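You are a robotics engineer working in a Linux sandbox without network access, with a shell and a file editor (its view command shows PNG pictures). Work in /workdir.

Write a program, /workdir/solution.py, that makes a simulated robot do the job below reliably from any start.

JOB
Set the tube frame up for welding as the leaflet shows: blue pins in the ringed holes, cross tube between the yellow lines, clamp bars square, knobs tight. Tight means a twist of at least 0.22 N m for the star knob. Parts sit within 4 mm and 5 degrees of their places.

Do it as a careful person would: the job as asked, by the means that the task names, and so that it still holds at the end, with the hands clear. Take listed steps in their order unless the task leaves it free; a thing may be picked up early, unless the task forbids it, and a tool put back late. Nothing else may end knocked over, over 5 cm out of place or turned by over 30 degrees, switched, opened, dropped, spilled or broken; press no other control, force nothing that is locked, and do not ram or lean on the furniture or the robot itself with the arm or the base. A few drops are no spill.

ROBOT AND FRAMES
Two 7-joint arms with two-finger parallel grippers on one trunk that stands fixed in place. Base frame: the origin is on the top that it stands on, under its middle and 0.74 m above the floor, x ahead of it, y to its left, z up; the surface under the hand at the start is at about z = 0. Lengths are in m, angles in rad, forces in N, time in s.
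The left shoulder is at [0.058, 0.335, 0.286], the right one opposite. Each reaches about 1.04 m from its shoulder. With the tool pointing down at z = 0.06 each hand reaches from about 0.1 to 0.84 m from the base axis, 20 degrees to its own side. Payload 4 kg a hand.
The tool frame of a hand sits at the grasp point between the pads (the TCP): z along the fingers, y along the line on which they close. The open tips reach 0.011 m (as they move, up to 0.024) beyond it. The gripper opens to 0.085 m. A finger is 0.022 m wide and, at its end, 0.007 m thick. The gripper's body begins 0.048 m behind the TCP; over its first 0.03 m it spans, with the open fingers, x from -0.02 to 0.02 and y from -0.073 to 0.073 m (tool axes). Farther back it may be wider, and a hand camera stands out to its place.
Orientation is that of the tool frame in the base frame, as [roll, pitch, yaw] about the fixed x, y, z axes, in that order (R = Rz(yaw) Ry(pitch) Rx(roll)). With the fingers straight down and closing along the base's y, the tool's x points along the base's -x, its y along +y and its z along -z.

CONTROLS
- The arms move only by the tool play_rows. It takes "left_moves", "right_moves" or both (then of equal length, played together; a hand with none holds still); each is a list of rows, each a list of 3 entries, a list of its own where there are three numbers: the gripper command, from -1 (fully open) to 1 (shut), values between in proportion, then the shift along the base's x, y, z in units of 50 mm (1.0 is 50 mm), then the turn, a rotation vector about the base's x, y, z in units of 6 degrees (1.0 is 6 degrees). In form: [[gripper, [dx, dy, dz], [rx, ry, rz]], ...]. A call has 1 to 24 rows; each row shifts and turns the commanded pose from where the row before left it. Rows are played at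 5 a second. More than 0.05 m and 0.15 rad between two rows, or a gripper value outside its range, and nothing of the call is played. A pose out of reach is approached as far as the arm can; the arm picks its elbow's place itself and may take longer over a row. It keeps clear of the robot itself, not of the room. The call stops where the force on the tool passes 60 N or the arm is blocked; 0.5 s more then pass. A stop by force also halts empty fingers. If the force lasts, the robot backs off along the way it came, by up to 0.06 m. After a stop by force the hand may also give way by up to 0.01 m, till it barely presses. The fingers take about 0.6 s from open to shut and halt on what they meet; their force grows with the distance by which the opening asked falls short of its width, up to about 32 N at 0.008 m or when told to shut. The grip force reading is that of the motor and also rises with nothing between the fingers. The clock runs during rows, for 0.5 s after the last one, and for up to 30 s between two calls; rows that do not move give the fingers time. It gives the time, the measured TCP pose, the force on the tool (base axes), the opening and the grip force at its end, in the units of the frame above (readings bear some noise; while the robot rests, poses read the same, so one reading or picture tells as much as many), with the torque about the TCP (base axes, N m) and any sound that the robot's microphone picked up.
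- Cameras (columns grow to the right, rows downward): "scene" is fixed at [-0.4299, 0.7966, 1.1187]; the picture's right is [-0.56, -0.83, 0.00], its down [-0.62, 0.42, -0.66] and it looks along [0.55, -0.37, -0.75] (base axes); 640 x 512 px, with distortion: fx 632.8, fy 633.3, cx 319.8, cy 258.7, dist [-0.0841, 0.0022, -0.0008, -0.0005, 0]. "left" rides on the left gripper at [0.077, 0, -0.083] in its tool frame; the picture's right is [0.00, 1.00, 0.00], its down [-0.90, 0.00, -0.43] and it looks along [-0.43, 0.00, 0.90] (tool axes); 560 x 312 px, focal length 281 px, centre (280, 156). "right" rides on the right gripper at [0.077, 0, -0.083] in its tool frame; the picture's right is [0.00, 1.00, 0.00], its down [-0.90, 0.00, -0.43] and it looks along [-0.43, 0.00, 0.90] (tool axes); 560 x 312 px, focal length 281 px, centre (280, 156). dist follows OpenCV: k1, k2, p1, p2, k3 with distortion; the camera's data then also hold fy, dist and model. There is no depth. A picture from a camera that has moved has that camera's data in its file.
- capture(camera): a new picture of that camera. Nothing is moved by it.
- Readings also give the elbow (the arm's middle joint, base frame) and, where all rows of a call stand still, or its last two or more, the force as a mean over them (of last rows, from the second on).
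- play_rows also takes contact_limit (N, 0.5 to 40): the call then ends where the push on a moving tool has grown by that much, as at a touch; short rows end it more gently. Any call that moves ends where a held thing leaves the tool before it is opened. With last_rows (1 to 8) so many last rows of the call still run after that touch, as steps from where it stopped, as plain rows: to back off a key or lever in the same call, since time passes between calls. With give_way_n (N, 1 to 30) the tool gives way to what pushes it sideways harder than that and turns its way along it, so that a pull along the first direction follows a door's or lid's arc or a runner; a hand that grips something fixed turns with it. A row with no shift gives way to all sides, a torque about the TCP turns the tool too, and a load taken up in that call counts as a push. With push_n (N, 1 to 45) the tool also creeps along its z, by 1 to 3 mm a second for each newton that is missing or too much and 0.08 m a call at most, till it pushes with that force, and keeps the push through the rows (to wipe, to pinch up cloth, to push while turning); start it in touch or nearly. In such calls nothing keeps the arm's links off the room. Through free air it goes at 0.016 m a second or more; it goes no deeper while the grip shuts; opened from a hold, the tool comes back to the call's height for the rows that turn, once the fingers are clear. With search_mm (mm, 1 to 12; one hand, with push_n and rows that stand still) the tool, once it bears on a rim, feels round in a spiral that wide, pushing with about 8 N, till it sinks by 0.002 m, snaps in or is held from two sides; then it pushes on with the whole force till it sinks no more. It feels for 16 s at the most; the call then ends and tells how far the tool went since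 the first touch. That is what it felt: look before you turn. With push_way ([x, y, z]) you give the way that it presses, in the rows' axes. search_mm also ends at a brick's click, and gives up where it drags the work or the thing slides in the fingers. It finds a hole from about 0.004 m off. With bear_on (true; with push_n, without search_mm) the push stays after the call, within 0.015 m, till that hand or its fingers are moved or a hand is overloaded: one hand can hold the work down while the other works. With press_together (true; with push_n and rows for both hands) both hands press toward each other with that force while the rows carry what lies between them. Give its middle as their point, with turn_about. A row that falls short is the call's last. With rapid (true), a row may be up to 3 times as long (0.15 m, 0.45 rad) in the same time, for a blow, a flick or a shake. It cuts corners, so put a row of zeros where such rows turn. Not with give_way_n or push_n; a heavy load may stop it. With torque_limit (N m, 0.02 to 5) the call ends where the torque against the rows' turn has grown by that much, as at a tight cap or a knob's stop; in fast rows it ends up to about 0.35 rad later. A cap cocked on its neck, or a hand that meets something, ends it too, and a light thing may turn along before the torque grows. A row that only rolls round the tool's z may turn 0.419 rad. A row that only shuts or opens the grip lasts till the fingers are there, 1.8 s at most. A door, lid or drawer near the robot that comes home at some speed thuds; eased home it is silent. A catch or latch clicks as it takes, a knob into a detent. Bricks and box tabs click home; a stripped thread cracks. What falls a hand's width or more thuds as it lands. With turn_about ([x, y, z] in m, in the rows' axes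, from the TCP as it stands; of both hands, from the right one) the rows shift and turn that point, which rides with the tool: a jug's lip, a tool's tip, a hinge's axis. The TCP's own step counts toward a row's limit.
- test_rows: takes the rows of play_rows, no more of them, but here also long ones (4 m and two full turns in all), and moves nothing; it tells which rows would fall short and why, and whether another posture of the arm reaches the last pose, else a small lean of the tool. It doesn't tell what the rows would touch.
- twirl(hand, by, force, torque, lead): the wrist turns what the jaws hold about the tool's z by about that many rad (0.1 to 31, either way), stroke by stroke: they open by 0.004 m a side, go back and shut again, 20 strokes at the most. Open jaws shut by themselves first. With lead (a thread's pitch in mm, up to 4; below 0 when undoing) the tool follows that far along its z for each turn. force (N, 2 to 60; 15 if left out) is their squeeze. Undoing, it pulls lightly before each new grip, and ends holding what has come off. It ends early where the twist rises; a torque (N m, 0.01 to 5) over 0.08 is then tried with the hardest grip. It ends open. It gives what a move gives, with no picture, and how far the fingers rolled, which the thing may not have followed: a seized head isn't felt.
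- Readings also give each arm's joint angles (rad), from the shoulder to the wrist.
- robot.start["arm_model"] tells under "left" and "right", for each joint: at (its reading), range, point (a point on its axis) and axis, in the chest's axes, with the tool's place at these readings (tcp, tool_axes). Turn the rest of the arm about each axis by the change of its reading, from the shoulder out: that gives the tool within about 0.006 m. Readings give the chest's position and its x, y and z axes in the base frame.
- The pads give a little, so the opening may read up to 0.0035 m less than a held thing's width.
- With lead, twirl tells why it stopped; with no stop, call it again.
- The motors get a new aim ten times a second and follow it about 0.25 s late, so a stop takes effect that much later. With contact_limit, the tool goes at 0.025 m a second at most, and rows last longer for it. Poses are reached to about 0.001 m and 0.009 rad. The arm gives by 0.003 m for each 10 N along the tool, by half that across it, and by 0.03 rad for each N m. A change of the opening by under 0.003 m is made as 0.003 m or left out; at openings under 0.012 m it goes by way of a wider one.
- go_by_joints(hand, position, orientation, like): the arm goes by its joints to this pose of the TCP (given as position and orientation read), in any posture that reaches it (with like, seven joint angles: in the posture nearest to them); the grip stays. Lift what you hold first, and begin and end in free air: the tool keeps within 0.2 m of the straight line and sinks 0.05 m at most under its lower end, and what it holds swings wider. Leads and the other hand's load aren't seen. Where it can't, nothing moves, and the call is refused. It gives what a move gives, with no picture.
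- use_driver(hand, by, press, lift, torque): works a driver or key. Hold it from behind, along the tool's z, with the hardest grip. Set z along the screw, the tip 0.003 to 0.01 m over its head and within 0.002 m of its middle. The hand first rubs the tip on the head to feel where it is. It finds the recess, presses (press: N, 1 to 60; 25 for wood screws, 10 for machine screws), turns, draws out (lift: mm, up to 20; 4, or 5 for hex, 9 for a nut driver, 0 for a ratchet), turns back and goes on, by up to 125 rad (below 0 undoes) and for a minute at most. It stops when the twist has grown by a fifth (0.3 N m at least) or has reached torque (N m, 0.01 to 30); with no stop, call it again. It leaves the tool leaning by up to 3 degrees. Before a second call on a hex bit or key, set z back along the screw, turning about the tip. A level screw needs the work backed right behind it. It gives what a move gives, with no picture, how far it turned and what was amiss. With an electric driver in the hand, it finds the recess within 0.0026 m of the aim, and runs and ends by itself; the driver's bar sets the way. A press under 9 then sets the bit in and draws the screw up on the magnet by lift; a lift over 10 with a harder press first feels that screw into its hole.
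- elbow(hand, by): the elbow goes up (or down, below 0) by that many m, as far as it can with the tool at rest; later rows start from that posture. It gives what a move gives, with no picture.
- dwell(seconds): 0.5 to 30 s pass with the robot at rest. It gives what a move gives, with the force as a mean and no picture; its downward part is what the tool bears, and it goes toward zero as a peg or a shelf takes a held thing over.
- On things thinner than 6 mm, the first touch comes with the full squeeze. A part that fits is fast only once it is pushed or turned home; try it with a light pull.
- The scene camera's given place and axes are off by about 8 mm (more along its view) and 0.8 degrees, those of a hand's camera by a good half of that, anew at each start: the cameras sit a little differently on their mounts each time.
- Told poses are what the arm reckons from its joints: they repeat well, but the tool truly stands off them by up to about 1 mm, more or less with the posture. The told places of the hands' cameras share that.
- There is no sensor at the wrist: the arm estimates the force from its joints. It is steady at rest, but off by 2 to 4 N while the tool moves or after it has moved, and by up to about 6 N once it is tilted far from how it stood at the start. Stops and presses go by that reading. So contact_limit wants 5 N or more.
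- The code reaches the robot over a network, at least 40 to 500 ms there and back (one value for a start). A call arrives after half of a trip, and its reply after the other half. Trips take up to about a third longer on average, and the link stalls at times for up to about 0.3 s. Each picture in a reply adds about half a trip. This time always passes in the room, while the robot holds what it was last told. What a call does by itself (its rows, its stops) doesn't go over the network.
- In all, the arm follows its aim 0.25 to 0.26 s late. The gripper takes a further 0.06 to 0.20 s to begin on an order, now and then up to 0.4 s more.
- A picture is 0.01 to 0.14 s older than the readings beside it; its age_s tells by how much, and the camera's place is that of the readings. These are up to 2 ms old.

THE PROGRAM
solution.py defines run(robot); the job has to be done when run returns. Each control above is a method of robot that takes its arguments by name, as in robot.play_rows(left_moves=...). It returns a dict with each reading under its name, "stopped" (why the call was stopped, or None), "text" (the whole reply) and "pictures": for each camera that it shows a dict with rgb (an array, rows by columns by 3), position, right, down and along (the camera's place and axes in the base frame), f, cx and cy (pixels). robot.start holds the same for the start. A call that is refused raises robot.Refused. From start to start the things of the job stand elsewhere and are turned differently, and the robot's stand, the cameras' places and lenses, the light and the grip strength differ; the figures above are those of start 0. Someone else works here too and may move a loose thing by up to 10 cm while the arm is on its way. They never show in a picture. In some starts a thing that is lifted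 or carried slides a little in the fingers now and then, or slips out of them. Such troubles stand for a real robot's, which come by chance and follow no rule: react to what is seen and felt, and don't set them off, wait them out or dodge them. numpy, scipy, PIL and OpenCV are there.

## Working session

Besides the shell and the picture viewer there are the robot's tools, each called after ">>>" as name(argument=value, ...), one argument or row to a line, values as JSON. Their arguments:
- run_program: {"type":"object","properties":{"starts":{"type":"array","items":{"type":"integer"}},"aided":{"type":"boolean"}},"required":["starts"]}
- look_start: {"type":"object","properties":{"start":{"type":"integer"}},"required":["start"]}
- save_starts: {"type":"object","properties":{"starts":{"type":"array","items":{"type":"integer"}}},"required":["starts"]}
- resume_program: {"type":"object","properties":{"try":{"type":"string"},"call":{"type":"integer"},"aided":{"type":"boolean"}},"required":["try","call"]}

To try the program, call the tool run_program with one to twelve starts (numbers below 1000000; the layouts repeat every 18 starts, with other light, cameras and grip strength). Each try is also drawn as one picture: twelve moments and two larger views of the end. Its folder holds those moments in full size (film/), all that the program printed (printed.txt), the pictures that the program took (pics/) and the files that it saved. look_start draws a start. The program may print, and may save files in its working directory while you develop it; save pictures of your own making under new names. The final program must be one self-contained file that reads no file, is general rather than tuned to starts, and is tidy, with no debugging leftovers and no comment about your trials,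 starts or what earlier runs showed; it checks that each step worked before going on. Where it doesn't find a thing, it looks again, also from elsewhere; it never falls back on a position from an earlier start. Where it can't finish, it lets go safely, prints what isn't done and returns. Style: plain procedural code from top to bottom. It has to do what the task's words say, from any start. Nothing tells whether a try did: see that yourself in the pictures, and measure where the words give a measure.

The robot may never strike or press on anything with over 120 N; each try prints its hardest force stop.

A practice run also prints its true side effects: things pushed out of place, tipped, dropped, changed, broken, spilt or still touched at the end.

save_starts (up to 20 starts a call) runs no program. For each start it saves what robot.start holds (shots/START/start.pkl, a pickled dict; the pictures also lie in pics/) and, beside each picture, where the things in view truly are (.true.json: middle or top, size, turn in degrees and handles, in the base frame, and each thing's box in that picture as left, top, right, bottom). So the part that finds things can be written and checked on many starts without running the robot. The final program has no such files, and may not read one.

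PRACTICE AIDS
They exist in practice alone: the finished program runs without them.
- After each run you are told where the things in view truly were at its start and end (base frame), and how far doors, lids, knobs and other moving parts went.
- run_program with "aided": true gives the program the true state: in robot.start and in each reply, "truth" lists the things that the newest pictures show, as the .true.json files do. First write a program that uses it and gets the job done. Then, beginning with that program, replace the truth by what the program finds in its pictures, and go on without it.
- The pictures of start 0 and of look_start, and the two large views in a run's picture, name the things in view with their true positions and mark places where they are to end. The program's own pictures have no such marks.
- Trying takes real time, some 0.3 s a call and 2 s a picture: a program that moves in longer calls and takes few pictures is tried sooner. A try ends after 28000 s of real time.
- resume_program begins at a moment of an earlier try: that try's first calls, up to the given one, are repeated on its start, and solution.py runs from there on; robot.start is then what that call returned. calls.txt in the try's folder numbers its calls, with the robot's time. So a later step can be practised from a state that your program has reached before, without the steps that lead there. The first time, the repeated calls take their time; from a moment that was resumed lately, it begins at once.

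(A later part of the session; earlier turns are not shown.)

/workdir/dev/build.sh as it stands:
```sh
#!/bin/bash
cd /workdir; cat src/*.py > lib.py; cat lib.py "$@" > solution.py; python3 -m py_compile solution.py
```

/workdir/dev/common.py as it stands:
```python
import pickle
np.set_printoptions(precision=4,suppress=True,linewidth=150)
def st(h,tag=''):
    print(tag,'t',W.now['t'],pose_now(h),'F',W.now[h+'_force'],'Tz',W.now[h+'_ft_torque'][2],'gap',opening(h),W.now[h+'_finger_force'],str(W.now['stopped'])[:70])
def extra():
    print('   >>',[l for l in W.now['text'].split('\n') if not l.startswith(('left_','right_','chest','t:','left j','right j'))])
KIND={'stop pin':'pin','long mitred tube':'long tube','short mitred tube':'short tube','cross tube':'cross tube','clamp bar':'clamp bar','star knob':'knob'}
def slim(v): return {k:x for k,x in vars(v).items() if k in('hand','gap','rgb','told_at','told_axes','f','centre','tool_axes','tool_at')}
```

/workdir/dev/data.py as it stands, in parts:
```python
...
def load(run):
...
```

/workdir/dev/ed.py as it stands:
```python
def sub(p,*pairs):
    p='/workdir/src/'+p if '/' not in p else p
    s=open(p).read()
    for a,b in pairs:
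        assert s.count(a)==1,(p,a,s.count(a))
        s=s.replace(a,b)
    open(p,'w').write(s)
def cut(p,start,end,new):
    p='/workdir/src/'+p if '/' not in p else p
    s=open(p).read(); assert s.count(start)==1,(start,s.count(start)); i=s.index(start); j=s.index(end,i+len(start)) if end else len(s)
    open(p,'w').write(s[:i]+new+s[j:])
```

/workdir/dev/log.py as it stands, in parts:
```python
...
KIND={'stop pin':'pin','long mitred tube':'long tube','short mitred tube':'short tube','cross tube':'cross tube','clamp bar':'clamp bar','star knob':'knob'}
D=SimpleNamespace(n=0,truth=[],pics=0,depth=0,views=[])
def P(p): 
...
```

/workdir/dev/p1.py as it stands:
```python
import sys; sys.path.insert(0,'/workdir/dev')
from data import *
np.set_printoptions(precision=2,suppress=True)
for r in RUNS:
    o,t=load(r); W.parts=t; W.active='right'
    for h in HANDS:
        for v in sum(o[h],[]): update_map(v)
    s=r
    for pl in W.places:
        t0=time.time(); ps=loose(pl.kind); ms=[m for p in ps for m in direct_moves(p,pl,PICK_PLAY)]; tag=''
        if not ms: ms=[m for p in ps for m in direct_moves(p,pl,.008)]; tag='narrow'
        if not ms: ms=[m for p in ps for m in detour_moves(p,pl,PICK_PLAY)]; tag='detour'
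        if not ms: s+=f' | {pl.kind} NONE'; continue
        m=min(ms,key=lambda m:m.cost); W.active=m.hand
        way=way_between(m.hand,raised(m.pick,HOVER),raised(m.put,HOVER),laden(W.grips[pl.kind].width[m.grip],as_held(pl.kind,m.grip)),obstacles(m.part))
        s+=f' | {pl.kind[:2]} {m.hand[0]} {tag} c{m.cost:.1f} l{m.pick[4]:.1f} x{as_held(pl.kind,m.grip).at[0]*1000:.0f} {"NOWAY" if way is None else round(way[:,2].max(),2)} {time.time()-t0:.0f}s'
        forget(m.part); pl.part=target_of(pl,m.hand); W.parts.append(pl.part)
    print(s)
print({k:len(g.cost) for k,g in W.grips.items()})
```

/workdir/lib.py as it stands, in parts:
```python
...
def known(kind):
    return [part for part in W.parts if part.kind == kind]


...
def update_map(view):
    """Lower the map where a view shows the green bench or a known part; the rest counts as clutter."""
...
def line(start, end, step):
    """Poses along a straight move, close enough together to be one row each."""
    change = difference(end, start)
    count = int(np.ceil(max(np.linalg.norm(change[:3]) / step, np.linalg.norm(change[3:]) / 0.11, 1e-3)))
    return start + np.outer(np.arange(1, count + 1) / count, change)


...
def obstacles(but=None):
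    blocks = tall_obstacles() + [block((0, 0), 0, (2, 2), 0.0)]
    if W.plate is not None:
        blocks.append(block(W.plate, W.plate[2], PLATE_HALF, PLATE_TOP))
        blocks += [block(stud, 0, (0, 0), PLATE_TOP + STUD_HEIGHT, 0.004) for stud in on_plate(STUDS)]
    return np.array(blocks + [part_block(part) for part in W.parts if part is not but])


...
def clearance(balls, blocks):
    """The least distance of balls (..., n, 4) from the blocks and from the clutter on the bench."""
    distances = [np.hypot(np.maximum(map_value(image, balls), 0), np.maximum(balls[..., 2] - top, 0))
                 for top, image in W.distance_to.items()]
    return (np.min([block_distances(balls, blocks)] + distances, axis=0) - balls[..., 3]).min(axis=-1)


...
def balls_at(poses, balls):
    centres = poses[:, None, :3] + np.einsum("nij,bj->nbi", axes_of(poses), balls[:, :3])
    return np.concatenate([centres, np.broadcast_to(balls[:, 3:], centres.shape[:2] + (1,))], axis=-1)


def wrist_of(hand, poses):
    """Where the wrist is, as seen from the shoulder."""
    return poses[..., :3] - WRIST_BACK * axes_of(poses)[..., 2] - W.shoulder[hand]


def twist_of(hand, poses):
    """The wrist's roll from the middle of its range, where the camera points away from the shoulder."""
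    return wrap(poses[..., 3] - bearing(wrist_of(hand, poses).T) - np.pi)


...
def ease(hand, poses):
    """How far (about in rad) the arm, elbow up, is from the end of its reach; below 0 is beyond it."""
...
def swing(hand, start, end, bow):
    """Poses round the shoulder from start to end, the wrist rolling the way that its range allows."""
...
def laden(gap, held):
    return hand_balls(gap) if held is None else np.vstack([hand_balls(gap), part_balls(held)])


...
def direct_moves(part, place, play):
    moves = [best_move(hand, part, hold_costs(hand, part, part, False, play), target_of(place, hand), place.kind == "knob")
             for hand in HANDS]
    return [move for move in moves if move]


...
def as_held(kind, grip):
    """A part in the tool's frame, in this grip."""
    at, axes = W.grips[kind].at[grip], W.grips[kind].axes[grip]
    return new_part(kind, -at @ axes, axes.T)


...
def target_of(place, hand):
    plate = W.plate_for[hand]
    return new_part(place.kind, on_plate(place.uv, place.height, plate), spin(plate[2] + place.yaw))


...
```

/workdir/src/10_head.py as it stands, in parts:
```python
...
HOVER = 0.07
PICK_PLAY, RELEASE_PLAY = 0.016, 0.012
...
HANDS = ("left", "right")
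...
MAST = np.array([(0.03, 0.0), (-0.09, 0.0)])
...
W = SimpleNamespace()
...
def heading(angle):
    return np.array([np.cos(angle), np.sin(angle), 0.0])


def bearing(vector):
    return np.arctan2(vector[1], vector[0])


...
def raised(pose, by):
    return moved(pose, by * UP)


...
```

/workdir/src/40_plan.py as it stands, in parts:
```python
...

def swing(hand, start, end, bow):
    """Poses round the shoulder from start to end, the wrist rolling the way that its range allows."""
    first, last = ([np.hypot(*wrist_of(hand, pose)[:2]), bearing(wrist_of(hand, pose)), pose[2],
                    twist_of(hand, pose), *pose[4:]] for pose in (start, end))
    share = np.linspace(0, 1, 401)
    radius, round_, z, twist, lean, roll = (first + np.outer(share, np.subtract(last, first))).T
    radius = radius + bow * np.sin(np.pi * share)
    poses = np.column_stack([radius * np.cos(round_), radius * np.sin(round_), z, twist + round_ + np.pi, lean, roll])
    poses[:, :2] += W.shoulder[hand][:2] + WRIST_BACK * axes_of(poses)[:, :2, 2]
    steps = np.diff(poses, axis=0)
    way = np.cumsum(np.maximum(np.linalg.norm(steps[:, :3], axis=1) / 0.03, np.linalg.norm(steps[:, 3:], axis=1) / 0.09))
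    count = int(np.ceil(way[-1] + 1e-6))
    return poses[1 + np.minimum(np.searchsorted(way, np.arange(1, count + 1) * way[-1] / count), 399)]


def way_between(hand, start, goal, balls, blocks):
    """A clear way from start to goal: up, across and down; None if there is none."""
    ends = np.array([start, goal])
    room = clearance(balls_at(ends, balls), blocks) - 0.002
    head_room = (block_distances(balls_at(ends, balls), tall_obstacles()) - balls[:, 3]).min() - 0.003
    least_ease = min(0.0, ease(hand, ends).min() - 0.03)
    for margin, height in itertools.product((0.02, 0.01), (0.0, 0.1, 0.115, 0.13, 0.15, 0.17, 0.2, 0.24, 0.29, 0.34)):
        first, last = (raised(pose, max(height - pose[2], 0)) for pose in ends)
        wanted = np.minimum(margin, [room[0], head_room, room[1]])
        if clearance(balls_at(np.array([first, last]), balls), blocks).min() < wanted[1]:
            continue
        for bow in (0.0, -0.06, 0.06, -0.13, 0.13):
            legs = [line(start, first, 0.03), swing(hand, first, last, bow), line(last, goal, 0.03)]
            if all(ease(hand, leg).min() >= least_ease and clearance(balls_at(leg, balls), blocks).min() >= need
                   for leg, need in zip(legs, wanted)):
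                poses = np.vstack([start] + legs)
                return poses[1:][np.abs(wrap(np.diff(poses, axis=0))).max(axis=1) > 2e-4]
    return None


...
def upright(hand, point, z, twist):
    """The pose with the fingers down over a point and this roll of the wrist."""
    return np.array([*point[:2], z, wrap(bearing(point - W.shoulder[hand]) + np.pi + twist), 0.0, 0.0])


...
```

```bash
cd /workdir/dev; cat > p2.py <<'EOF'
from data import *
np.set_printoptions(precision=3,suppress=True)
for run in ('010_start24','010_start25'):
  o,t=load(run); W.parts=t; W.active='right'
  for h in HANDS:
    for v in sum(o[h],[]): update_map(v)
  W.parts=[p for p in t if p.kind in('clamp bar','knob')]+[target_of(p,'right') for p in W.places[:11]]
  pl=W.places[11]
  for p in known('clamp bar'):
    ms=direct_moves(p,pl,PICK_PLAY)
    for m in ms:
        h=m.hand; a,b=raised(m.pick,HOVER),raised(m.put,HOVER); balls=laden(.028,as_held(pl.kind,m.grip))
        print(run,p.at,h,m.pick,m.put,'az',bearing(wrist_of(h,a)),bearing(wrist_of(h,b)),'r',np.hypot(*wrist_of(h,a)[:2]),np.hypot(*wrist_of(h,b)[:2]),'tw',twist_of(h,a),twist_of(h,b))
        for z in (.15,.24,.34):
            print('  ',z,[(round(ease(h,leg).min(),2),round(clearance(balls_at(leg,balls),obstacles(p)).min(),3)) for leg in (swing(h,raised(a,z-a[2]),raised(b,z-b[2]),bow) for bow in (0,-.06,-.13,-.2))])
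EOF
python3 p2.py | sed 's/np.float64//g'
```

```text
010_start24 [-0.025 -0.161  0.005] left [ 0.03  -0.193  0.028  2.618  0.55   0.   ] [0.424 0.101 0.084 2.343 0.55  0.   ] az -1.3905588705913903 -0.6254215986970231 r 0.6132825449178019 0.5888466913251084 tw 0.8669600949930913 -0.17298107652232808
   0.15 [((0.19), (0.008)), ((0.18), (-0.025)), ((0.16), (-0.032)), ((0.14), (-0.032))]
   0.24 [((0.12), (0.011)), ((0.15), (-0.025)), ((0.15), (-0.032)), ((0.14), (-0.032))]
   0.34 [((-0.16), (0.017)), ((-0.14), (-0.025)), ((-0.14), (-0.032)), ((-0.14), (-0.032))]
010_start24 [-0.025 -0.161  0.005] right [-0.033 -0.156  0.028 -0.524  0.4    0.   ] [ 0.374  0.154  0.084 -0.799  0.4   -0.   ] az 2.2713416294427753 1.187303829489256 r 0.3061991459242393 0.6150027082969433 tw 0.3466522485487191 1.1548685983640627
   0.15 [((-0.62), (-0.068)), ((-0.6), (-0.068)), ((-0.57), (-0.068)), ((-0.4), (-0.045))]
   0.24 [((-0.62), (-0.068)), ((-0.6), (-0.068)), ((-0.57), (-0.068)), ((-0.4), (-0.045))]
   0.34 [((-0.62), (-0.068)), ((-0.6), (-0.068)), ((-0.57), (-0.068)), ((-0.4), (-0.045))]
010_start24 [-0.117 -0.189  0.005] left [-0.15  -0.135  0.028 -1.03   0.55   0.   ] [0.424 0.101 0.084 2.343 0.55  0.   ] az -2.303040840342684 -0.6254215986970231 r 0.438168045702345 0.5888466913251084 tw -1.8682960719237636 -0.17298107652232808
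   0.15 [((-0.63), (0.014)), ((-0.63), (-0.013)), ((-0.63), (-0.049)), ((-0.57), (-0.068))]
   0.24 [((-0.63), (0.014)), ((-0.63), (-0.013)), ((-0.63), (-0.049)), ((-0.57), (-0.068))]
   0.34 [((-0.63), (0.014)), ((-0.63), (-0.013)), ((-0.63), (-0.049)), ((-0.57), (-0.068))]
010_start24 [-0.117 -0.189  0.005] right [-0.122 -0.181  0.028 -1.03   0.4    0.   ] [0.387 0.14  0.084 2.342 0.4   0.   ] az 2.3388689679889936 0.7517174299251895 r 0.3509720923538565 0.5626774547234025 tw -0.22702057307585566 -1.5511376556616634
   0.15 [((-0.64), (-0.068)), ((-0.62), (-0.068)), ((-0.51), (-0.062)), ((-0.02), (-0.042))]
   0.24 [((-0.64), (-0.068)), ((-0.62), (-0.068)), ((-0.51), (-0.062)), ((-0.02), (-0.042))]
   0.34 [((-0.64), (-0.068)), ((-0.62), (-0.068)), ((-0.51), (-0.062)), ((-0.02), (-0.042))]
010_start25 [ 0.02  -0.189  0.005] right [ 0.013 -0.183  0.028 -0.733  0.4   -0.   ] [ 0.381  0.174  0.084 -0.855  0.4    0.   ] az 2.109986490773235 1.1846708660565708 r 0.265736398005722 0.6429927959893317 tw 0.2985678769789395 1.101652095848067
   0.15 [((-0.63), (-0.068)), ((-0.61), (-0.068)), ((-0.58), (-0.062)), ((-0.28), (-0.029))]
   0.24 [((-0.63), (-0.068)), ((-0.61), (-0.068)), ((-0.58), (-0.062)), ((-0.28), (-0.029))]
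   0.34 [((-0.63), (-0.068)), ((-0.61), (-0.068)), ((-0.58), (-0.062)), ((-0.28), (-0.029))]
010_start25 [-0.074 -0.229  0.005] right [-0.076 -0.22   0.028 -1.344  0.4    0.   ] [0.393 0.161 0.084 2.286 0.4   0.   ] az 2.1927531773082274 0.7698151534220674 r 0.2800979477757412 0.5743671707025372 tw -0.3950640477540679 -1.6250848451072226
   0.15 [((-0.6), (-0.068)), ((-0.64), (-0.068)), ((-0.18), (-0.042)), ((-0.05), (-0.032))]
   0.24 [((-0.6), (-0.068)), ((-0.64), (-0.068)), ((-0.18), (-0.042)), ((0.2), (-0.032))]
   0.34 [((-0.6), (-0.068)), ((-0.64), (-0.068)), ((-0.18), (-0.042)), ((0.2), (-0.032))]
```

>>> look_start(
  start=7,
)

```text
t: 0.0
left_position: [0.392, 0.3769, 0.32]
left_orientation: [-3.141, 0.002, 3.142]
left_force: [0.0, 0.0, 0.0]
left_ft_torque: [0.0, 0.0, 0.0]
left_finger_gap: 0.085
left_finger_force: 0.0
left_joint angles: [1.861, -0.651, 1.293, 1.772, 0.621, 1.574, 2.512]
left_elbow: [0.1411, 0.567, 0.6241]
right_position: [0.3761, 0.0117, 0.3295]
right_orientation: [-3.141, 0.0, 3.141]
right_force: [0.0, 0.0, 0.0]
right_ft_torque: [0.0, 0.0, 0.0]
right_finger_gap: 0.085
right_finger_force: 0.0
right_joint angles: [0.82, 0.374, -0.003, 1.319, 0.002, 1.449, 2.32]
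right_elbow: [0.169, -0.221, 0.6781]
chest position: [0.0, -0.0, 0.286]
chest axes: [[1.0, 0.0002, 0.0], [-0.0002, 1.0, 0.0], [0.0, 0.0, 1.0]]
pictures: runs/014_start7/pics/000_scene.png, runs/014_start7/pics/000_right.png, runs/014_start7/pics/000_left.png
```

View /workdir/runs/014_start7/pics/000_scene.png

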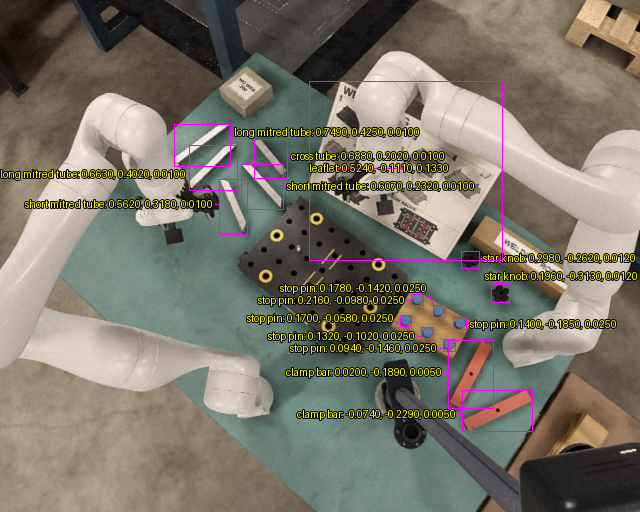

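```bash
cd /workdir; python3 - <<'EOF'
import sys; sys.path.insert(0,'dev')
from ed import *
sub('40_plan.py',('def swing(hand, start, end, bow):','def swing(hand, start, end, bow=0.0):'),
('''        for bow in (0.0, -0.06, 0.06, -0.13, 0.13):
            legs = [line(start, first, 0.03), swing(hand, first, last, bow), line(last, goal, 0.03)]
''','''        for across in crossings(hand, first, last):
            legs = [line(start, first, 0.03), across, line(last, goal, 0.03)]
'''),
('def way_between(','''def crossings(hand, start, end):
    """Ways across: straight, bowed, and where the mast is in the way, tucked in by the arm's own column."""
    for bow in (0.0, -0.06, 0.06, -0.13, 0.13):
        yield swing(hand, start, end, bow)
    ends = np.array([start, end])
    rounds, past_mast = bearing(wrist_of(hand, ends).T), abs(bearing(MAST[0] - W.shoulder[hand][:2])) - 0.35
    if np.abs(rounds).max() > past_mast and min(start[2], end[2]) > 0.165:
        for radius, twist in itertools.product((0.2, 0.175), (*twist_of(hand, ends), -1.5, 1.5)):
            tucked = [upright(hand, W.shoulder[hand] + radius * heading(round_), start[2], twist) for round_ in rounds]
            yield np.vstack([swing(hand, *leg) for leg in zip([start] + tucked, tucked + [end])])


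def way_between('''))
EOF
dev/build.sh dev/log.py; cd dev; sed -i 's/^for r in RUNS:/for r in RUNS[-2:]:/' p1.py; python3 p1.py
```

```text
010_start24 | pi r  c0.1 l0.2 x0 0.14 1s | pi l  c0.1 l-0.0 x0 0.13 0s | pi l  c0.1 l0.2 x0 0.14 0s | pi l  c0.2 l-0.2 x-0 0.14 0s | pi l  c0.4 l0.4 x1 0.14 0s | pi l  c0.4 l-0.4 x-1 0.14 0s | lo l  c0.1 l-0.0 x0 0.13 0s | lo l  c0.4 l0.4 x1 0.14 0s | sh l  c0.4 l-0.0 x-42 0.13 0s | sh l  c0.3 l-0.0 x-42 0.13 0s | cr l  c0.1 l0.2 x0 0.14 0s | cl r  c0.6 l0.4 x0 0.17 0s | cl r  c0.8 l0.4 x0 0.17 0s | kn l  c0.1 l-0.0 x0 0.16 1s | kn l  c0.7 l-0.0 x0 0.16 0s
010_start25 | pi r  c0.1 l0.2 x0 0.14 1s | pi l  c0.1 l-0.0 x0 0.13 0s | pi l  c0.1 l0.2 x0 0.14 0s | pi l  c0.1 l-0.2 x-0 0.14 0s | pi l  c0.4 l0.2 x0 0.14 0s | pi l  c0.4 l-0.4 x-1 0.14 0s | lo l  c0.1 l-0.0 x0 0.13 0s | lo l  c0.4 l0.4 x1 0.14 0s | sh l  c0.5 l-0.0 x-42 0.13 0s | sh l  c0.3 l-0.0 x-42 0.13 0s | cr l  c0.2 l0.2 x0 0.14 0s | cl r  c1.1 l0.4 x0 0.17 0s | cl r  c1.3 l0.4 x0 0.17 0s | kn l  c0.7 l-0.0 x0 0.16 1s | kn l narrow c0.7 l-0.0 x0 0.16 1s
{'pin': 52, 'long tube': 202, 'short tube': 206, 'cross tube': 42, 'clamp bar': 206, 'knob': 208}
```

```bash
cd /workdir; python3 - <<'EOF'
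import sys; sys.path.insert(0,'dev')
from ed import *
sub('/workdir/dev/log.py',("            D.n+=1\n","            D.n+=1\n            if hasattr(W,'now') and W.now['t']>D.cap: raise SystemExit('cap')\n"),("D=SimpleNamespace(n=0,","D=SimpleNamespace(cap=1500,n=0,"))
EOF
dev/build.sh dev/log.py
```

```text
(no output)
```

>>> run_program(
  starts=[18,19,20,21,22,23,24,25],
  aided=true,
)

```text
start 18: the program ran to its end; ended at 1501 s after 646 calls; force stops 0; side effects: none; picture: runs/015_start18/film.png
truly, at the start (base frame, m): stop pin middle [0.398, -0.046, 0.025], turned -90.0 degrees; stop pin middle [0.399, -0.104, 0.025], turned -90.0 degrees; stop pin middle [0.399, -0.162, 0.025], turned -90.0 degrees; stop pin middle [0.458, -0.045, 0.025], turned -90.0 degrees; stop pin middle [0.459, -0.103, 0.025], turned -90.0 degrees; stop pin middle [0.459, -0.161, 0.025], turned -90.0 degrees; long mitred tube middle [0.312, 0.617, 0.01], turned 18.0 degrees; short mitred tube middle [0.268, 0.474, 0.01], turned -99.0 degrees; clamp bar middle [0.455, -0.232, 0.005], turned -83.0 degrees; long mitred tube middle [0.301, 0.681, 0.01], turned 14.0 degrees; short mitred tube middle [0.351, 0.477, 0.01], turned -74.0 degrees; clamp bar middle [0.454, -0.322, 0.005], turned -65.0 degrees; cross tube middle [0.41, 0.486, 0.01], turned -85.0 degrees; star knob middle [0.678, 0.051, 0.012], turned -175.0 degrees; star knob middle [0.551, -0.11, 0.012], turned 112.0 degrees; beech pin block middle [0.429, -0.104, 0.011], turned -90.0 degrees
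truly, at the end (base frame, m): stop pin middle [0.445, 0.102, 0.039], turned -78.0 degrees; stop pin middle [0.357, 0.032, 0.039], turned -77.0 degrees; stop pin middle [0.296, 0.326, 0.039], turned -32.0 degrees; stop pin middle [0.404, 0.298, 0.039], turned -50.0 degrees; stop pin middle [0.249, 0.061, 0.039], turned -54.0 degrees; stop pin middle [0.208, 0.257, 0.039], turned -32.0 degrees; long mitred tube middle [0.25, 0.164, 0.046], turned -78.0 degrees; short mitred tube middle [0.354, 0.055, 0.046], turned 12.0 degrees; clamp bar middle [0.312, 0.253, 0.061], turned 102.0 degrees; long mitred tube middle [0.403, 0.195, 0.046], turned 102.0 degrees; short mitred tube middle [0.301, 0.304, 0.046], turned -168.0 degrees; clamp bar middle [0.341, 0.107, 0.061], turned -78.0 degrees; cross tube middle [0.326, 0.179, 0.046], turned -168.0 degrees; star knob middle [0.678, 0.051, 0.012], turned -175.0 degrees; star knob middle [0.312, 0.252, 0.078], turned -71.0 degrees; punch holder middle [0.261, -0.677, 0.008], turned 12.0 degrees

start 19: the program ran to its end; ended at 1502 s after 722 calls; force stops 0; side effects: none; picture: runs/015_start19/film.png
truly, at the start (base frame, m): stop pin middle [0.394, -0.104, 0.025], turned -109.0 degrees; stop pin middle [0.375, -0.158, 0.025], turned -109.0 degrees; stop pin middle [0.355, -0.213, 0.025], turned -109.0 degrees; stop pin middle [0.45, -0.124, 0.025], turned -109.0 degrees; stop pin middle [0.431, -0.178, 0.025], turned -109.0 degrees; stop pin middle [0.412, -0.233, 0.025], turned -109.0 degrees; long mitred tube middle [0.499, 0.549, 0.01], turned -12.0 degrees; short mitred tube middle [0.387, 0.427, 0.01], turned -88.0 degrees; clamp bar middle [0.218, -0.225, 0.005], turned -76.0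 degrees; long mitred tube middle [0.545, 0.653, 0.01], turned -11.0 degrees; short mitred tube middle [0.52, 0.41, 0.01], turned -83.0 degrees; clamp bar middle [0.301, -0.38, 0.005], turned -92.0 degrees; cross tube middle [0.596, 0.4, 0.01], turned -110.0 degrees; star knob middle [0.54, -0.164, 0.012], turned -94.0 degrees; star knob middle [0.554, -0.246, 0.012], turned -93.0 degrees; beech pin block middle [0.403, -0.168, 0.011], turned -109.0 degrees
truly, at the end (base frame, m): stop pin middle [0.302, 0.258, 0.039], turned -78.0 degrees; stop pin middle [0.412, 0.287, 0.039], turned -45.0 degrees; stop pin middle [0.26, 0.063, 0.039], turned -102.0 degrees; stop pin middle [0.499, 0.216, 0.039], turned -74.0 degrees; stop pin middle [0.457, 0.021, 0.039], turned -96.0 degrees; stop pin middle [0.347, -0.007, 0.039], turned -98.0 degrees; long mitred tube middle [0.303, 0.156, 0.046], turned -102.0 degrees; short mitred tube middle [0.409, 0.264, 0.046], turned 169.0 degrees; clamp bar middle [0.395, 0.213, 0.061], turned -102.0 degrees; long mitred tube middle [0.454, 0.123, 0.046], turned 77.0 degrees; short mitred tube middle [0.352, 0.015, 0.046], turned -12.0 degrees; clamp bar middle [0.363, 0.066, 0.061], turned -102.0 degrees; cross tube middle [0.379, 0.139, 0.046], turned 168.0 degrees; star knob middle [0.54, -0.164, 0.012], turned -94.0 degrees; star knob middle [0.394, 0.213, 0.078], turned -177.0 degrees; oilstone case middle [0.227, -0.564, 0.023], turned -106.0 degrees

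start 20: the program ran to its end; ended at 92 s after 57 calls; force stops 0; side effects: none; picture: runs/015_start20/film.png
truly, at the start (base frame, m): stop pin middle [0.189, 0.032, 0.025], turned -135.0 degrees; stop pin middle [0.148, -0.009, 0.025], turned -135.0 degrees; stop pin middle [0.107, -0.05, 0.025], turned -135.0 degrees; stop pin middle [0.232, -0.01, 0.025], turned -135.0 degrees; stop pin middle [0.191, -0.051, 0.025], turned -135.0 degrees; stop pin middle [0.15, -0.092, 0.025], turned -135.0 degrees; long mitred tube middle [0.747, 0.398, 0.01], turned -54.0 degrees; short mitred tube middle [0.664, 0.272, 0.01], turned -149.0 degrees; clamp bar middle [0.082, -0.159, 0.005], turned -146.0 degrees; long mitred tube middle [0.896, 0.379, 0.01], turned -33.0 degrees; short mitred tube middle [0.702, 0.216, 0.01], turned -152.0 degrees; clamp bar middle [-0.06, -0.107, 0.005], turned -143.0 degrees; cross tube middle [0.787, 0.115, 0.01], turned -165.0 degrees; star knob middle [0.254, -0.12, 0.012], turned -143.0 degrees; star knob middle [0.205, -0.236, 0.012], turned -112.0 degrees; leaflet middle [0.554, -0.072, 0.133], turned -149.0 degrees
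truly, at the end (base frame, m): stop pin middle [0.189, 0.032, 0.025], turned -135.0 degrees; stop pin middle [0.148, -0.009, 0.025], turned -135.0 degrees; stop pin middle [0.107, -0.05, 0.025], turned -135.0 degrees; stop pin middle [0.232, -0.01, 0.025], turned -135.0 degrees; stop pin middle [0.191, -0.051, 0.025], turned -135.0 degrees; stop pin middle [0.15, -0.092, 0.025], turned -135.0 degrees; long mitred tube middle [0.747, 0.398, 0.01], turned -54.0 degrees; short mitred tube middle [0.664, 0.272, 0.01], turned -149.0 degrees; clamp bar middle [0.082, -0.159, 0.005], turned -146.0 degrees; long mitred tube middle [0.896, 0.379, 0.01], turned -33.0 degrees; short mitred tube middle [0.702, 0.216, 0.01], turned -152.0 degrees; clamp bar middle [-0.06, -0.107, 0.005], turned -143.0 degrees; cross tube middle [0.787, 0.115, 0.01], turned -165.0 degrees; star knob middle [0.254, -0.12, 0.012], turned -143.0 degrees; star knob middle [0.205, -0.236, 0.012], turned -112.0 degrees; punch holder middle [-0.407, -0.13, 0.008], turned -55.0 degrees

start 21: the program ran to its end; ended at 1501 s after 797 calls; force stops 0; side effects: none; picture: runs/015_start21/film.png
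truly, at the start (base frame, m): stop pin middle [0.391, -0.075, 0.025], turned -62.0 degrees; stop pin middle [0.418, -0.127, 0.025], turned -62.0 degrees; stop pin middle [0.445, -0.178, 0.025], turned -62.0 degrees; stop pin middle [0.444, -0.047, 0.025], turned -62.0 degrees; stop pin middle [0.471, -0.098, 0.025], turned -62.0 degrees; stop pin middle [0.498, -0.15, 0.025], turned -62.0 degrees; long mitred tube middle [0.235, 0.642, 0.01], turned 26.0 degrees; short mitred tube middle [0.329, 0.491, 0.01], turned -72.0 degrees; clamp bar middle [0.386, -0.259, 0.005], turned -82.0 degrees; long mitred tube middle [0.272, 0.735, 0.01], turned -171.0 degrees; short mitred tube middle [0.382, 0.494, 0.01], turned -81.0 degrees; clamp bar middle [0.522, -0.329, 0.005], turned -62.0 degrees; cross tube middle [0.43, 0.515, 0.01], turned -75.0 degrees; star knob middle [0.598, -0.007, 0.012], turned -112.0 degrees; star knob middle [0.592, -0.18, 0.012], turned 158.0 degrees; leaflet middle [0.625, 0.279, 0.133], turned -84.0 degrees
truly, at the end (base frame, m): stop pin middle [0.316, 0.332, 0.039], turned -9.0 degrees; stop pin middle [0.355, 0.034, 0.039], turned -31.0 degrees; stop pin middle [0.422, 0.295, 0.039], turned -4.0 degrees; stop pin middle [0.448, 0.096, 0.039], turned -49.0 degrees; stop pin middle [0.249, 0.071, 0.039], turned -31.0 degrees; stop pin middle [0.223, 0.27, 0.039], turned -10.0 degrees; long mitred tube middle [0.258, 0.174, 0.046], turned -83.0 degrees; short mitred tube middle [0.319, 0.31, 0.046], turned -173.0 degrees; clamp bar middle [0.344, 0.109, 0.061], turned -82.0 degrees; long mitred tube middle [0.413, 0.193, 0.046], turned 97.0 degrees; short mitred tube middle [0.352, 0.057, 0.046], turned 8.0 degrees; clamp bar middle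 [0.325, 0.258, 0.061], turned -83.0 degrees; cross tube middle [0.335, 0.183, 0.046], turned -173.0 degrees; star knob middle [0.325, 0.256, 0.078], turned -137.0 degrees; star knob middle [0.592, -0.18, 0.012], turned 158.0 degrees; welding rod pack middle [0.737, -0.189, 0.025], turned -81.0 degrees

start 22: the program ran to its end; ended at 786 s after 542 calls; force stops 0; side effects: none; picture: runs/015_start22/film.png
truly, at the start (base frame, m): stop pin middle [0.201, -0.069, 0.025], turned -164.0 degrees; stop pin middle [0.145, -0.086, 0.025], turned -164.0 degrees; stop pin middle [0.089, -0.102, 0.025], turned -164.0 degrees; stop pin middle [0.217, -0.127, 0.025], turned -164.0 degrees; stop pin middle [0.162, -0.143, 0.025], turned -164.0 degrees; stop pin middle [0.106, -0.159, 0.025], turned -164.0 degrees; long mitred tube middle [0.742, 0.316, 0.01], turned -56.0 degrees; short mitred tube middle [0.631, 0.274, 0.01], turned -167.0 degrees; clamp bar middle [0.001, -0.147, 0.005], turned -154.0 degrees; long mitred tube middle [0.806, 0.387, 0.01], turned 144.0 degrees; short mitred tube middle [0.649, 0.188, 0.01], turned -139.0 degrees; clamp bar middle [-0.08, -0.172, 0.005], turned -129.0 degrees; cross tube middle [0.707, 0.148, 0.01], turned -146.0 degrees; star knob middle [0.344, -0.199, 0.012], turned -120.0 degrees; star knob middle [0.187, -0.28, 0.012], turned -161.0 degrees; leaflet middle [0.583, -0.082, 0.133], turned -148.0 degrees
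truly, at the end (base frame, m): stop pin middle [0.498, 0.08, 0.039], turned -136.0 degrees; stop pin middle [0.39, 0.25, 0.039], turned -113.0 degrees; stop pin middle [0.221, 0.141, 0.039], turned -135.0 degrees; stop pin middle [0.486, 0.191, 0.039], turned -110.0 degrees; stop pin middle [0.33, -0.028, 0.039], turned -136.0 degrees; stop pin middle [0.233, 0.029, 0.039], turned -132.0 degrees; long mitred tube middle [0.402, 0.045, 0.046], turned 33.0 degrees; short mitred tube middle [0.467, 0.18, 0.046], turned 122.0 degrees; clamp bar middle [0.001, -0.147, 0.005], turned -154.0 degrees; long mitred tube middle [0.318, 0.177, 0.046], turned -147.0 degrees; short mitred tube middle [0.252, 0.042, 0.046], turned -57.0 degrees; clamp bar middle [0.423, 0.151, 0.061], turned -147.0 degrees; cross tube middle [0.36, 0.11, 0.046], turned -57.0 degrees; star knob middle [0.344, -0.199, 0.012], turned -120.0 degrees; star knob middle [0.187, -0.28, 0.012], turned -161.0 degrees; welding rod pack middle [0.194, -0.41, 0.025], turned -145.0 degrees

start 23: the program ran to its end; ended at 1500 s after 853 calls; force stops 0; side effects: none; picture: runs/015_start23/film.png
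truly, at the start (base frame, m): stop pin middle [0.284, -0.126, 0.025], turned -116.0 degrees; stop pin middle [0.259, -0.178, 0.025], turned -116.0 degrees; stop pin middle [0.234, -0.231, 0.025], turned -116.0 degrees; stop pin middle [0.338, -0.152, 0.025], turned -116.0 degrees; stop pin middle [0.313, -0.205, 0.025], turned -116.0 degrees; stop pin middle [0.288, -0.257, 0.025], turned -116.0 degrees; long mitred tube middle [0.602, 0.482, 0.01], turned -29.0 degrees; short mitred tube middle [0.512, 0.393, 0.01], turned -118.0 degrees; clamp bar middle [0.117, -0.25, 0.005], turned -120.0 degrees; long mitred tube middle [0.638, 0.54, 0.01], turned -28.0 degrees; short mitred tube middle [0.598, 0.336, 0.01], turned -111.0 degrees; clamp bar middle [0.103, -0.164, 0.005], turned -107.0 degrees; cross tube middle [0.641, 0.285, 0.01], turned -123.0 degrees; star knob middle [0.488, -0.183, 0.012], turned -148.0 degrees; star knob middle [0.348, -0.311, 0.012], turned -116.0 degrees; leaflet middle [0.675, 0.06, 0.133], turned -116.0 degrees
truly, at the end (base frame, m): stop pin middle [0.407, -0.011, 0.039], turned -109.0 degrees; stop pin middle [0.447, 0.255, 0.039], turned -58.0 degrees; stop pin middle [0.336, 0.263, 0.039], turned -56.0 degrees; stop pin middle [0.508, 0.161, 0.039], turned -81.0 degrees; stop pin middle [0.234, 0.09, 0.039], turned -109.0 degrees; stop pin middle [0.295, -0.004, 0.039], turned -102.0 degrees; long mitred tube middle [0.438, 0.086, 0.046], turned 59.0 degrees; short mitred tube middle [0.436, 0.236, 0.046], turned 150.0 degrees; clamp bar middle [0.334, 0.061, 0.061], turned -120.0 degrees; long mitred tube middle [0.304, 0.165, 0.046], turned -121.0 degrees; short mitred tube middle [0.306, 0.016, 0.046], turned -30.0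 degrees; clamp bar middle [0.409, 0.19, 0.061], turned -120.0 degrees; cross tube middle [0.37, 0.126, 0.046], turned -30.0 degrees; star knob middle [0.408, 0.142, 0.051], turned 27.0 degrees; star knob middle [0.507, -0.226, 0.017], turned -172.0 degrees; welding rod pack middle [0.459, -0.414, 0.025], turned -119.0 degrees

start 24: the program ran to its end; ended at 1502 s after 703 calls; force stops 0; side effects: none; picture: runs/015_start24/film.png
truly, at the start (base frame, m): stop pin middle [0.152, -0.048, 0.025], turned -136.0 degrees; stop pin middle [0.11, -0.089, 0.025], turned -136.0 degrees; stop pin middle [0.068, -0.129, 0.025], turned -136.0 degrees; stop pin middle [0.194, -0.092, 0.025], turned -136.0 degrees; stop pin middle [0.152, -0.132, 0.025], turned -136.0 degrees; stop pin middle [0.11, -0.172, 0.025], turned -136.0 degrees; long mitred tube middle [0.569, 0.463, 0.01], turned -46.0 degrees; short mitred tube middle [0.548, 0.282, 0.01], turned -158.0 degrees; clamp bar middle [-0.025, -0.161, 0.005], turned -120.0 degrees; long mitred tube middle [0.72, 0.428, 0.01], turned -56.0 degrees; short mitred tube middle [0.628, 0.265, 0.01], turned -136.0 degrees; clamp bar middle [-0.117, -0.189, 0.005], turned -149.0 degrees; cross tube middle [0.639, 0.206, 0.01], turned -148.0 degrees; star knob middle [0.245, -0.204, 0.012], turned -103.0 degrees; star knob middle [0.191, -0.329, 0.012], turned -112.0 degrees; leaflet middle [0.578, -0.09, 0.133], turned -137.0 degrees
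truly, at the end (base frame, m): stop pin middle [0.328, 0.235, 0.039], turned -71.0 degrees; stop pin middle [0.325, -0.048, 0.039], turned -115.0 degrees; stop pin middle [0.219, -0.011, 0.039], turned -138.0 degrees; stop pin middle [0.468, 0.092, 0.039], turned -92.0 degrees; stop pin middle [0.434, 0.199, 0.039], turned -69.0 degrees; stop pin middle [0.185, 0.096, 0.039], turned -110.0 degrees; long mitred tube middle [0.381, 0.039, 0.046], turned 44.0 degrees; short mitred tube middle [0.417, 0.183, 0.046], turned 134.0 degrees; clamp bar middle [0.272, 0.042, 0.061], turned 44.0 degrees; long mitred tube middle [0.272, 0.149, 0.046], turned -136.0 degrees; short mitred tube middle [0.235, 0.005, 0.046], turned -46.0 degrees; clamp bar middle [0.38, 0.147, 0.061], turned 44.0 degrees; cross tube middle [0.326, 0.094, 0.046], turned -46.0 degrees; star knob middle [0.381, 0.148, 0.078], turned 73.0 degrees; star knob middle [0.191, -0.329, 0.012], turned -112.0 degrees; welding rod pack middle [0.27, -0.45, 0.025], turned -134.0 degrees

start 25: the program ran to its end; ended at 1505 s after 698 calls; force stops 0; side effects: none; picture: runs/015_start25/film.png
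truly, at the start (base frame, m): stop pin middle [0.17, -0.058, 0.025], turned -131.0 degrees; stop pin middle [0.132, -0.102, 0.025], turned -131.0 degrees; stop pin middle [0.094, -0.146, 0.025], turned -131.0 degrees; stop pin middle [0.216, -0.098, 0.025], turned -131.0 degrees; stop pin middle [0.178, -0.142, 0.025], turned -131.0 degrees; stop pin middle [0.14, -0.185, 0.025], turned -131.0 degrees; long mitred tube middle [0.663, 0.402, 0.01], turned -50.0 degrees; short mitred tube middle [0.562, 0.318, 0.01], turned -165.0 degrees; clamp bar middle [0.02, -0.189, 0.005], turned -132.0 degrees; long mitred tube middle [0.749, 0.425, 0.01], turned -58.0 degrees; short mitred tube middle [0.607, 0.232, 0.01], turned -149.0 degrees; clamp bar middle [-0.074, -0.229, 0.005], turned -167.0 degrees; cross tube middle [0.688, 0.202, 0.01], turned -153.0 degrees; star knob middle [0.298, -0.262, 0.012], turned -132.0 degrees; star knob middle [0.196, -0.313, 0.012], turned -149.0 degrees; leaflet middle [0.524, -0.111, 0.133], turned -133.0 degrees
truly, at the end (base frame, m): stop pin middle [0.321, -0.023, 0.039], turned -110.0 degrees; stop pin middle [0.444, 0.217, 0.039], turned -62.0 degrees; stop pin middle [0.217, 0.019, 0.039], turned -110.0 degrees; stop pin middle [0.471, 0.108, 0.039], turned -85.0 degrees; stop pin middle [0.34, 0.26, 0.039], turned -67.0 degrees; stop pin middle [0.189, 0.128, 0.039], turned 158.0 degrees; long mitred tube middle [0.381, 0.059, 0.046], turned 41.0 degrees; short mitred tube middle [0.427, 0.201, 0.046], turned 133.0 degrees; clamp bar middle [0.274, 0.069, 0.061], turned 41.0 degrees; long mitred tube middle [0.278, 0.177, 0.046], turned -139.0 degrees; short mitred tube middle [0.233, 0.035, 0.046], turned -49.0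 degrees; clamp bar middle [0.387, 0.168, 0.061], turned 41.0 degrees; cross tube middle [0.329, 0.118, 0.046], turned -49.0 degrees; star knob middle [0.238, 0.066, 0.058], turned 102.0 degrees; star knob middle [0.388, 0.167, 0.078], turned -39.0 degrees; beech pin block middle [0.155, -0.122, 0.011], turned -131.0 degrees
```

```bash
cd /workdir && ls src dev && wc -l src/* solution.py
```

```text
dev:
ba.py
base0.py
build.sh
common.py
data.py
ed.py
f1.py
f2.py
f3.py
log.py
meas.py
mont.py
o1.py
off.py
p1.py
p2.py
plates.py
ring0.py
sheet.py
short.py
t1.py
t2.py
t3.py
t4.py
t5.py
t6.py
where.py

src:
10_head.py
20_cam.py
25_parts.py
27_find.py
30_arm.py
40_plan.py
45_view.py
50_cal.py
60_grip.py
65_move.py
70_job.py
   139 src/10_head.py
   174 src/20_cam.py
   163 src/25_parts.py
   234 src/27_find.py
    78 src/30_arm.py
   265 src/40_plan.py
    72 src/45_view.py
    96 src/50_cal.py
   182 src/60_grip.py
   197 src/65_move.py
   243 src/70_job.py
  1911 solution.py
  3754 total
```

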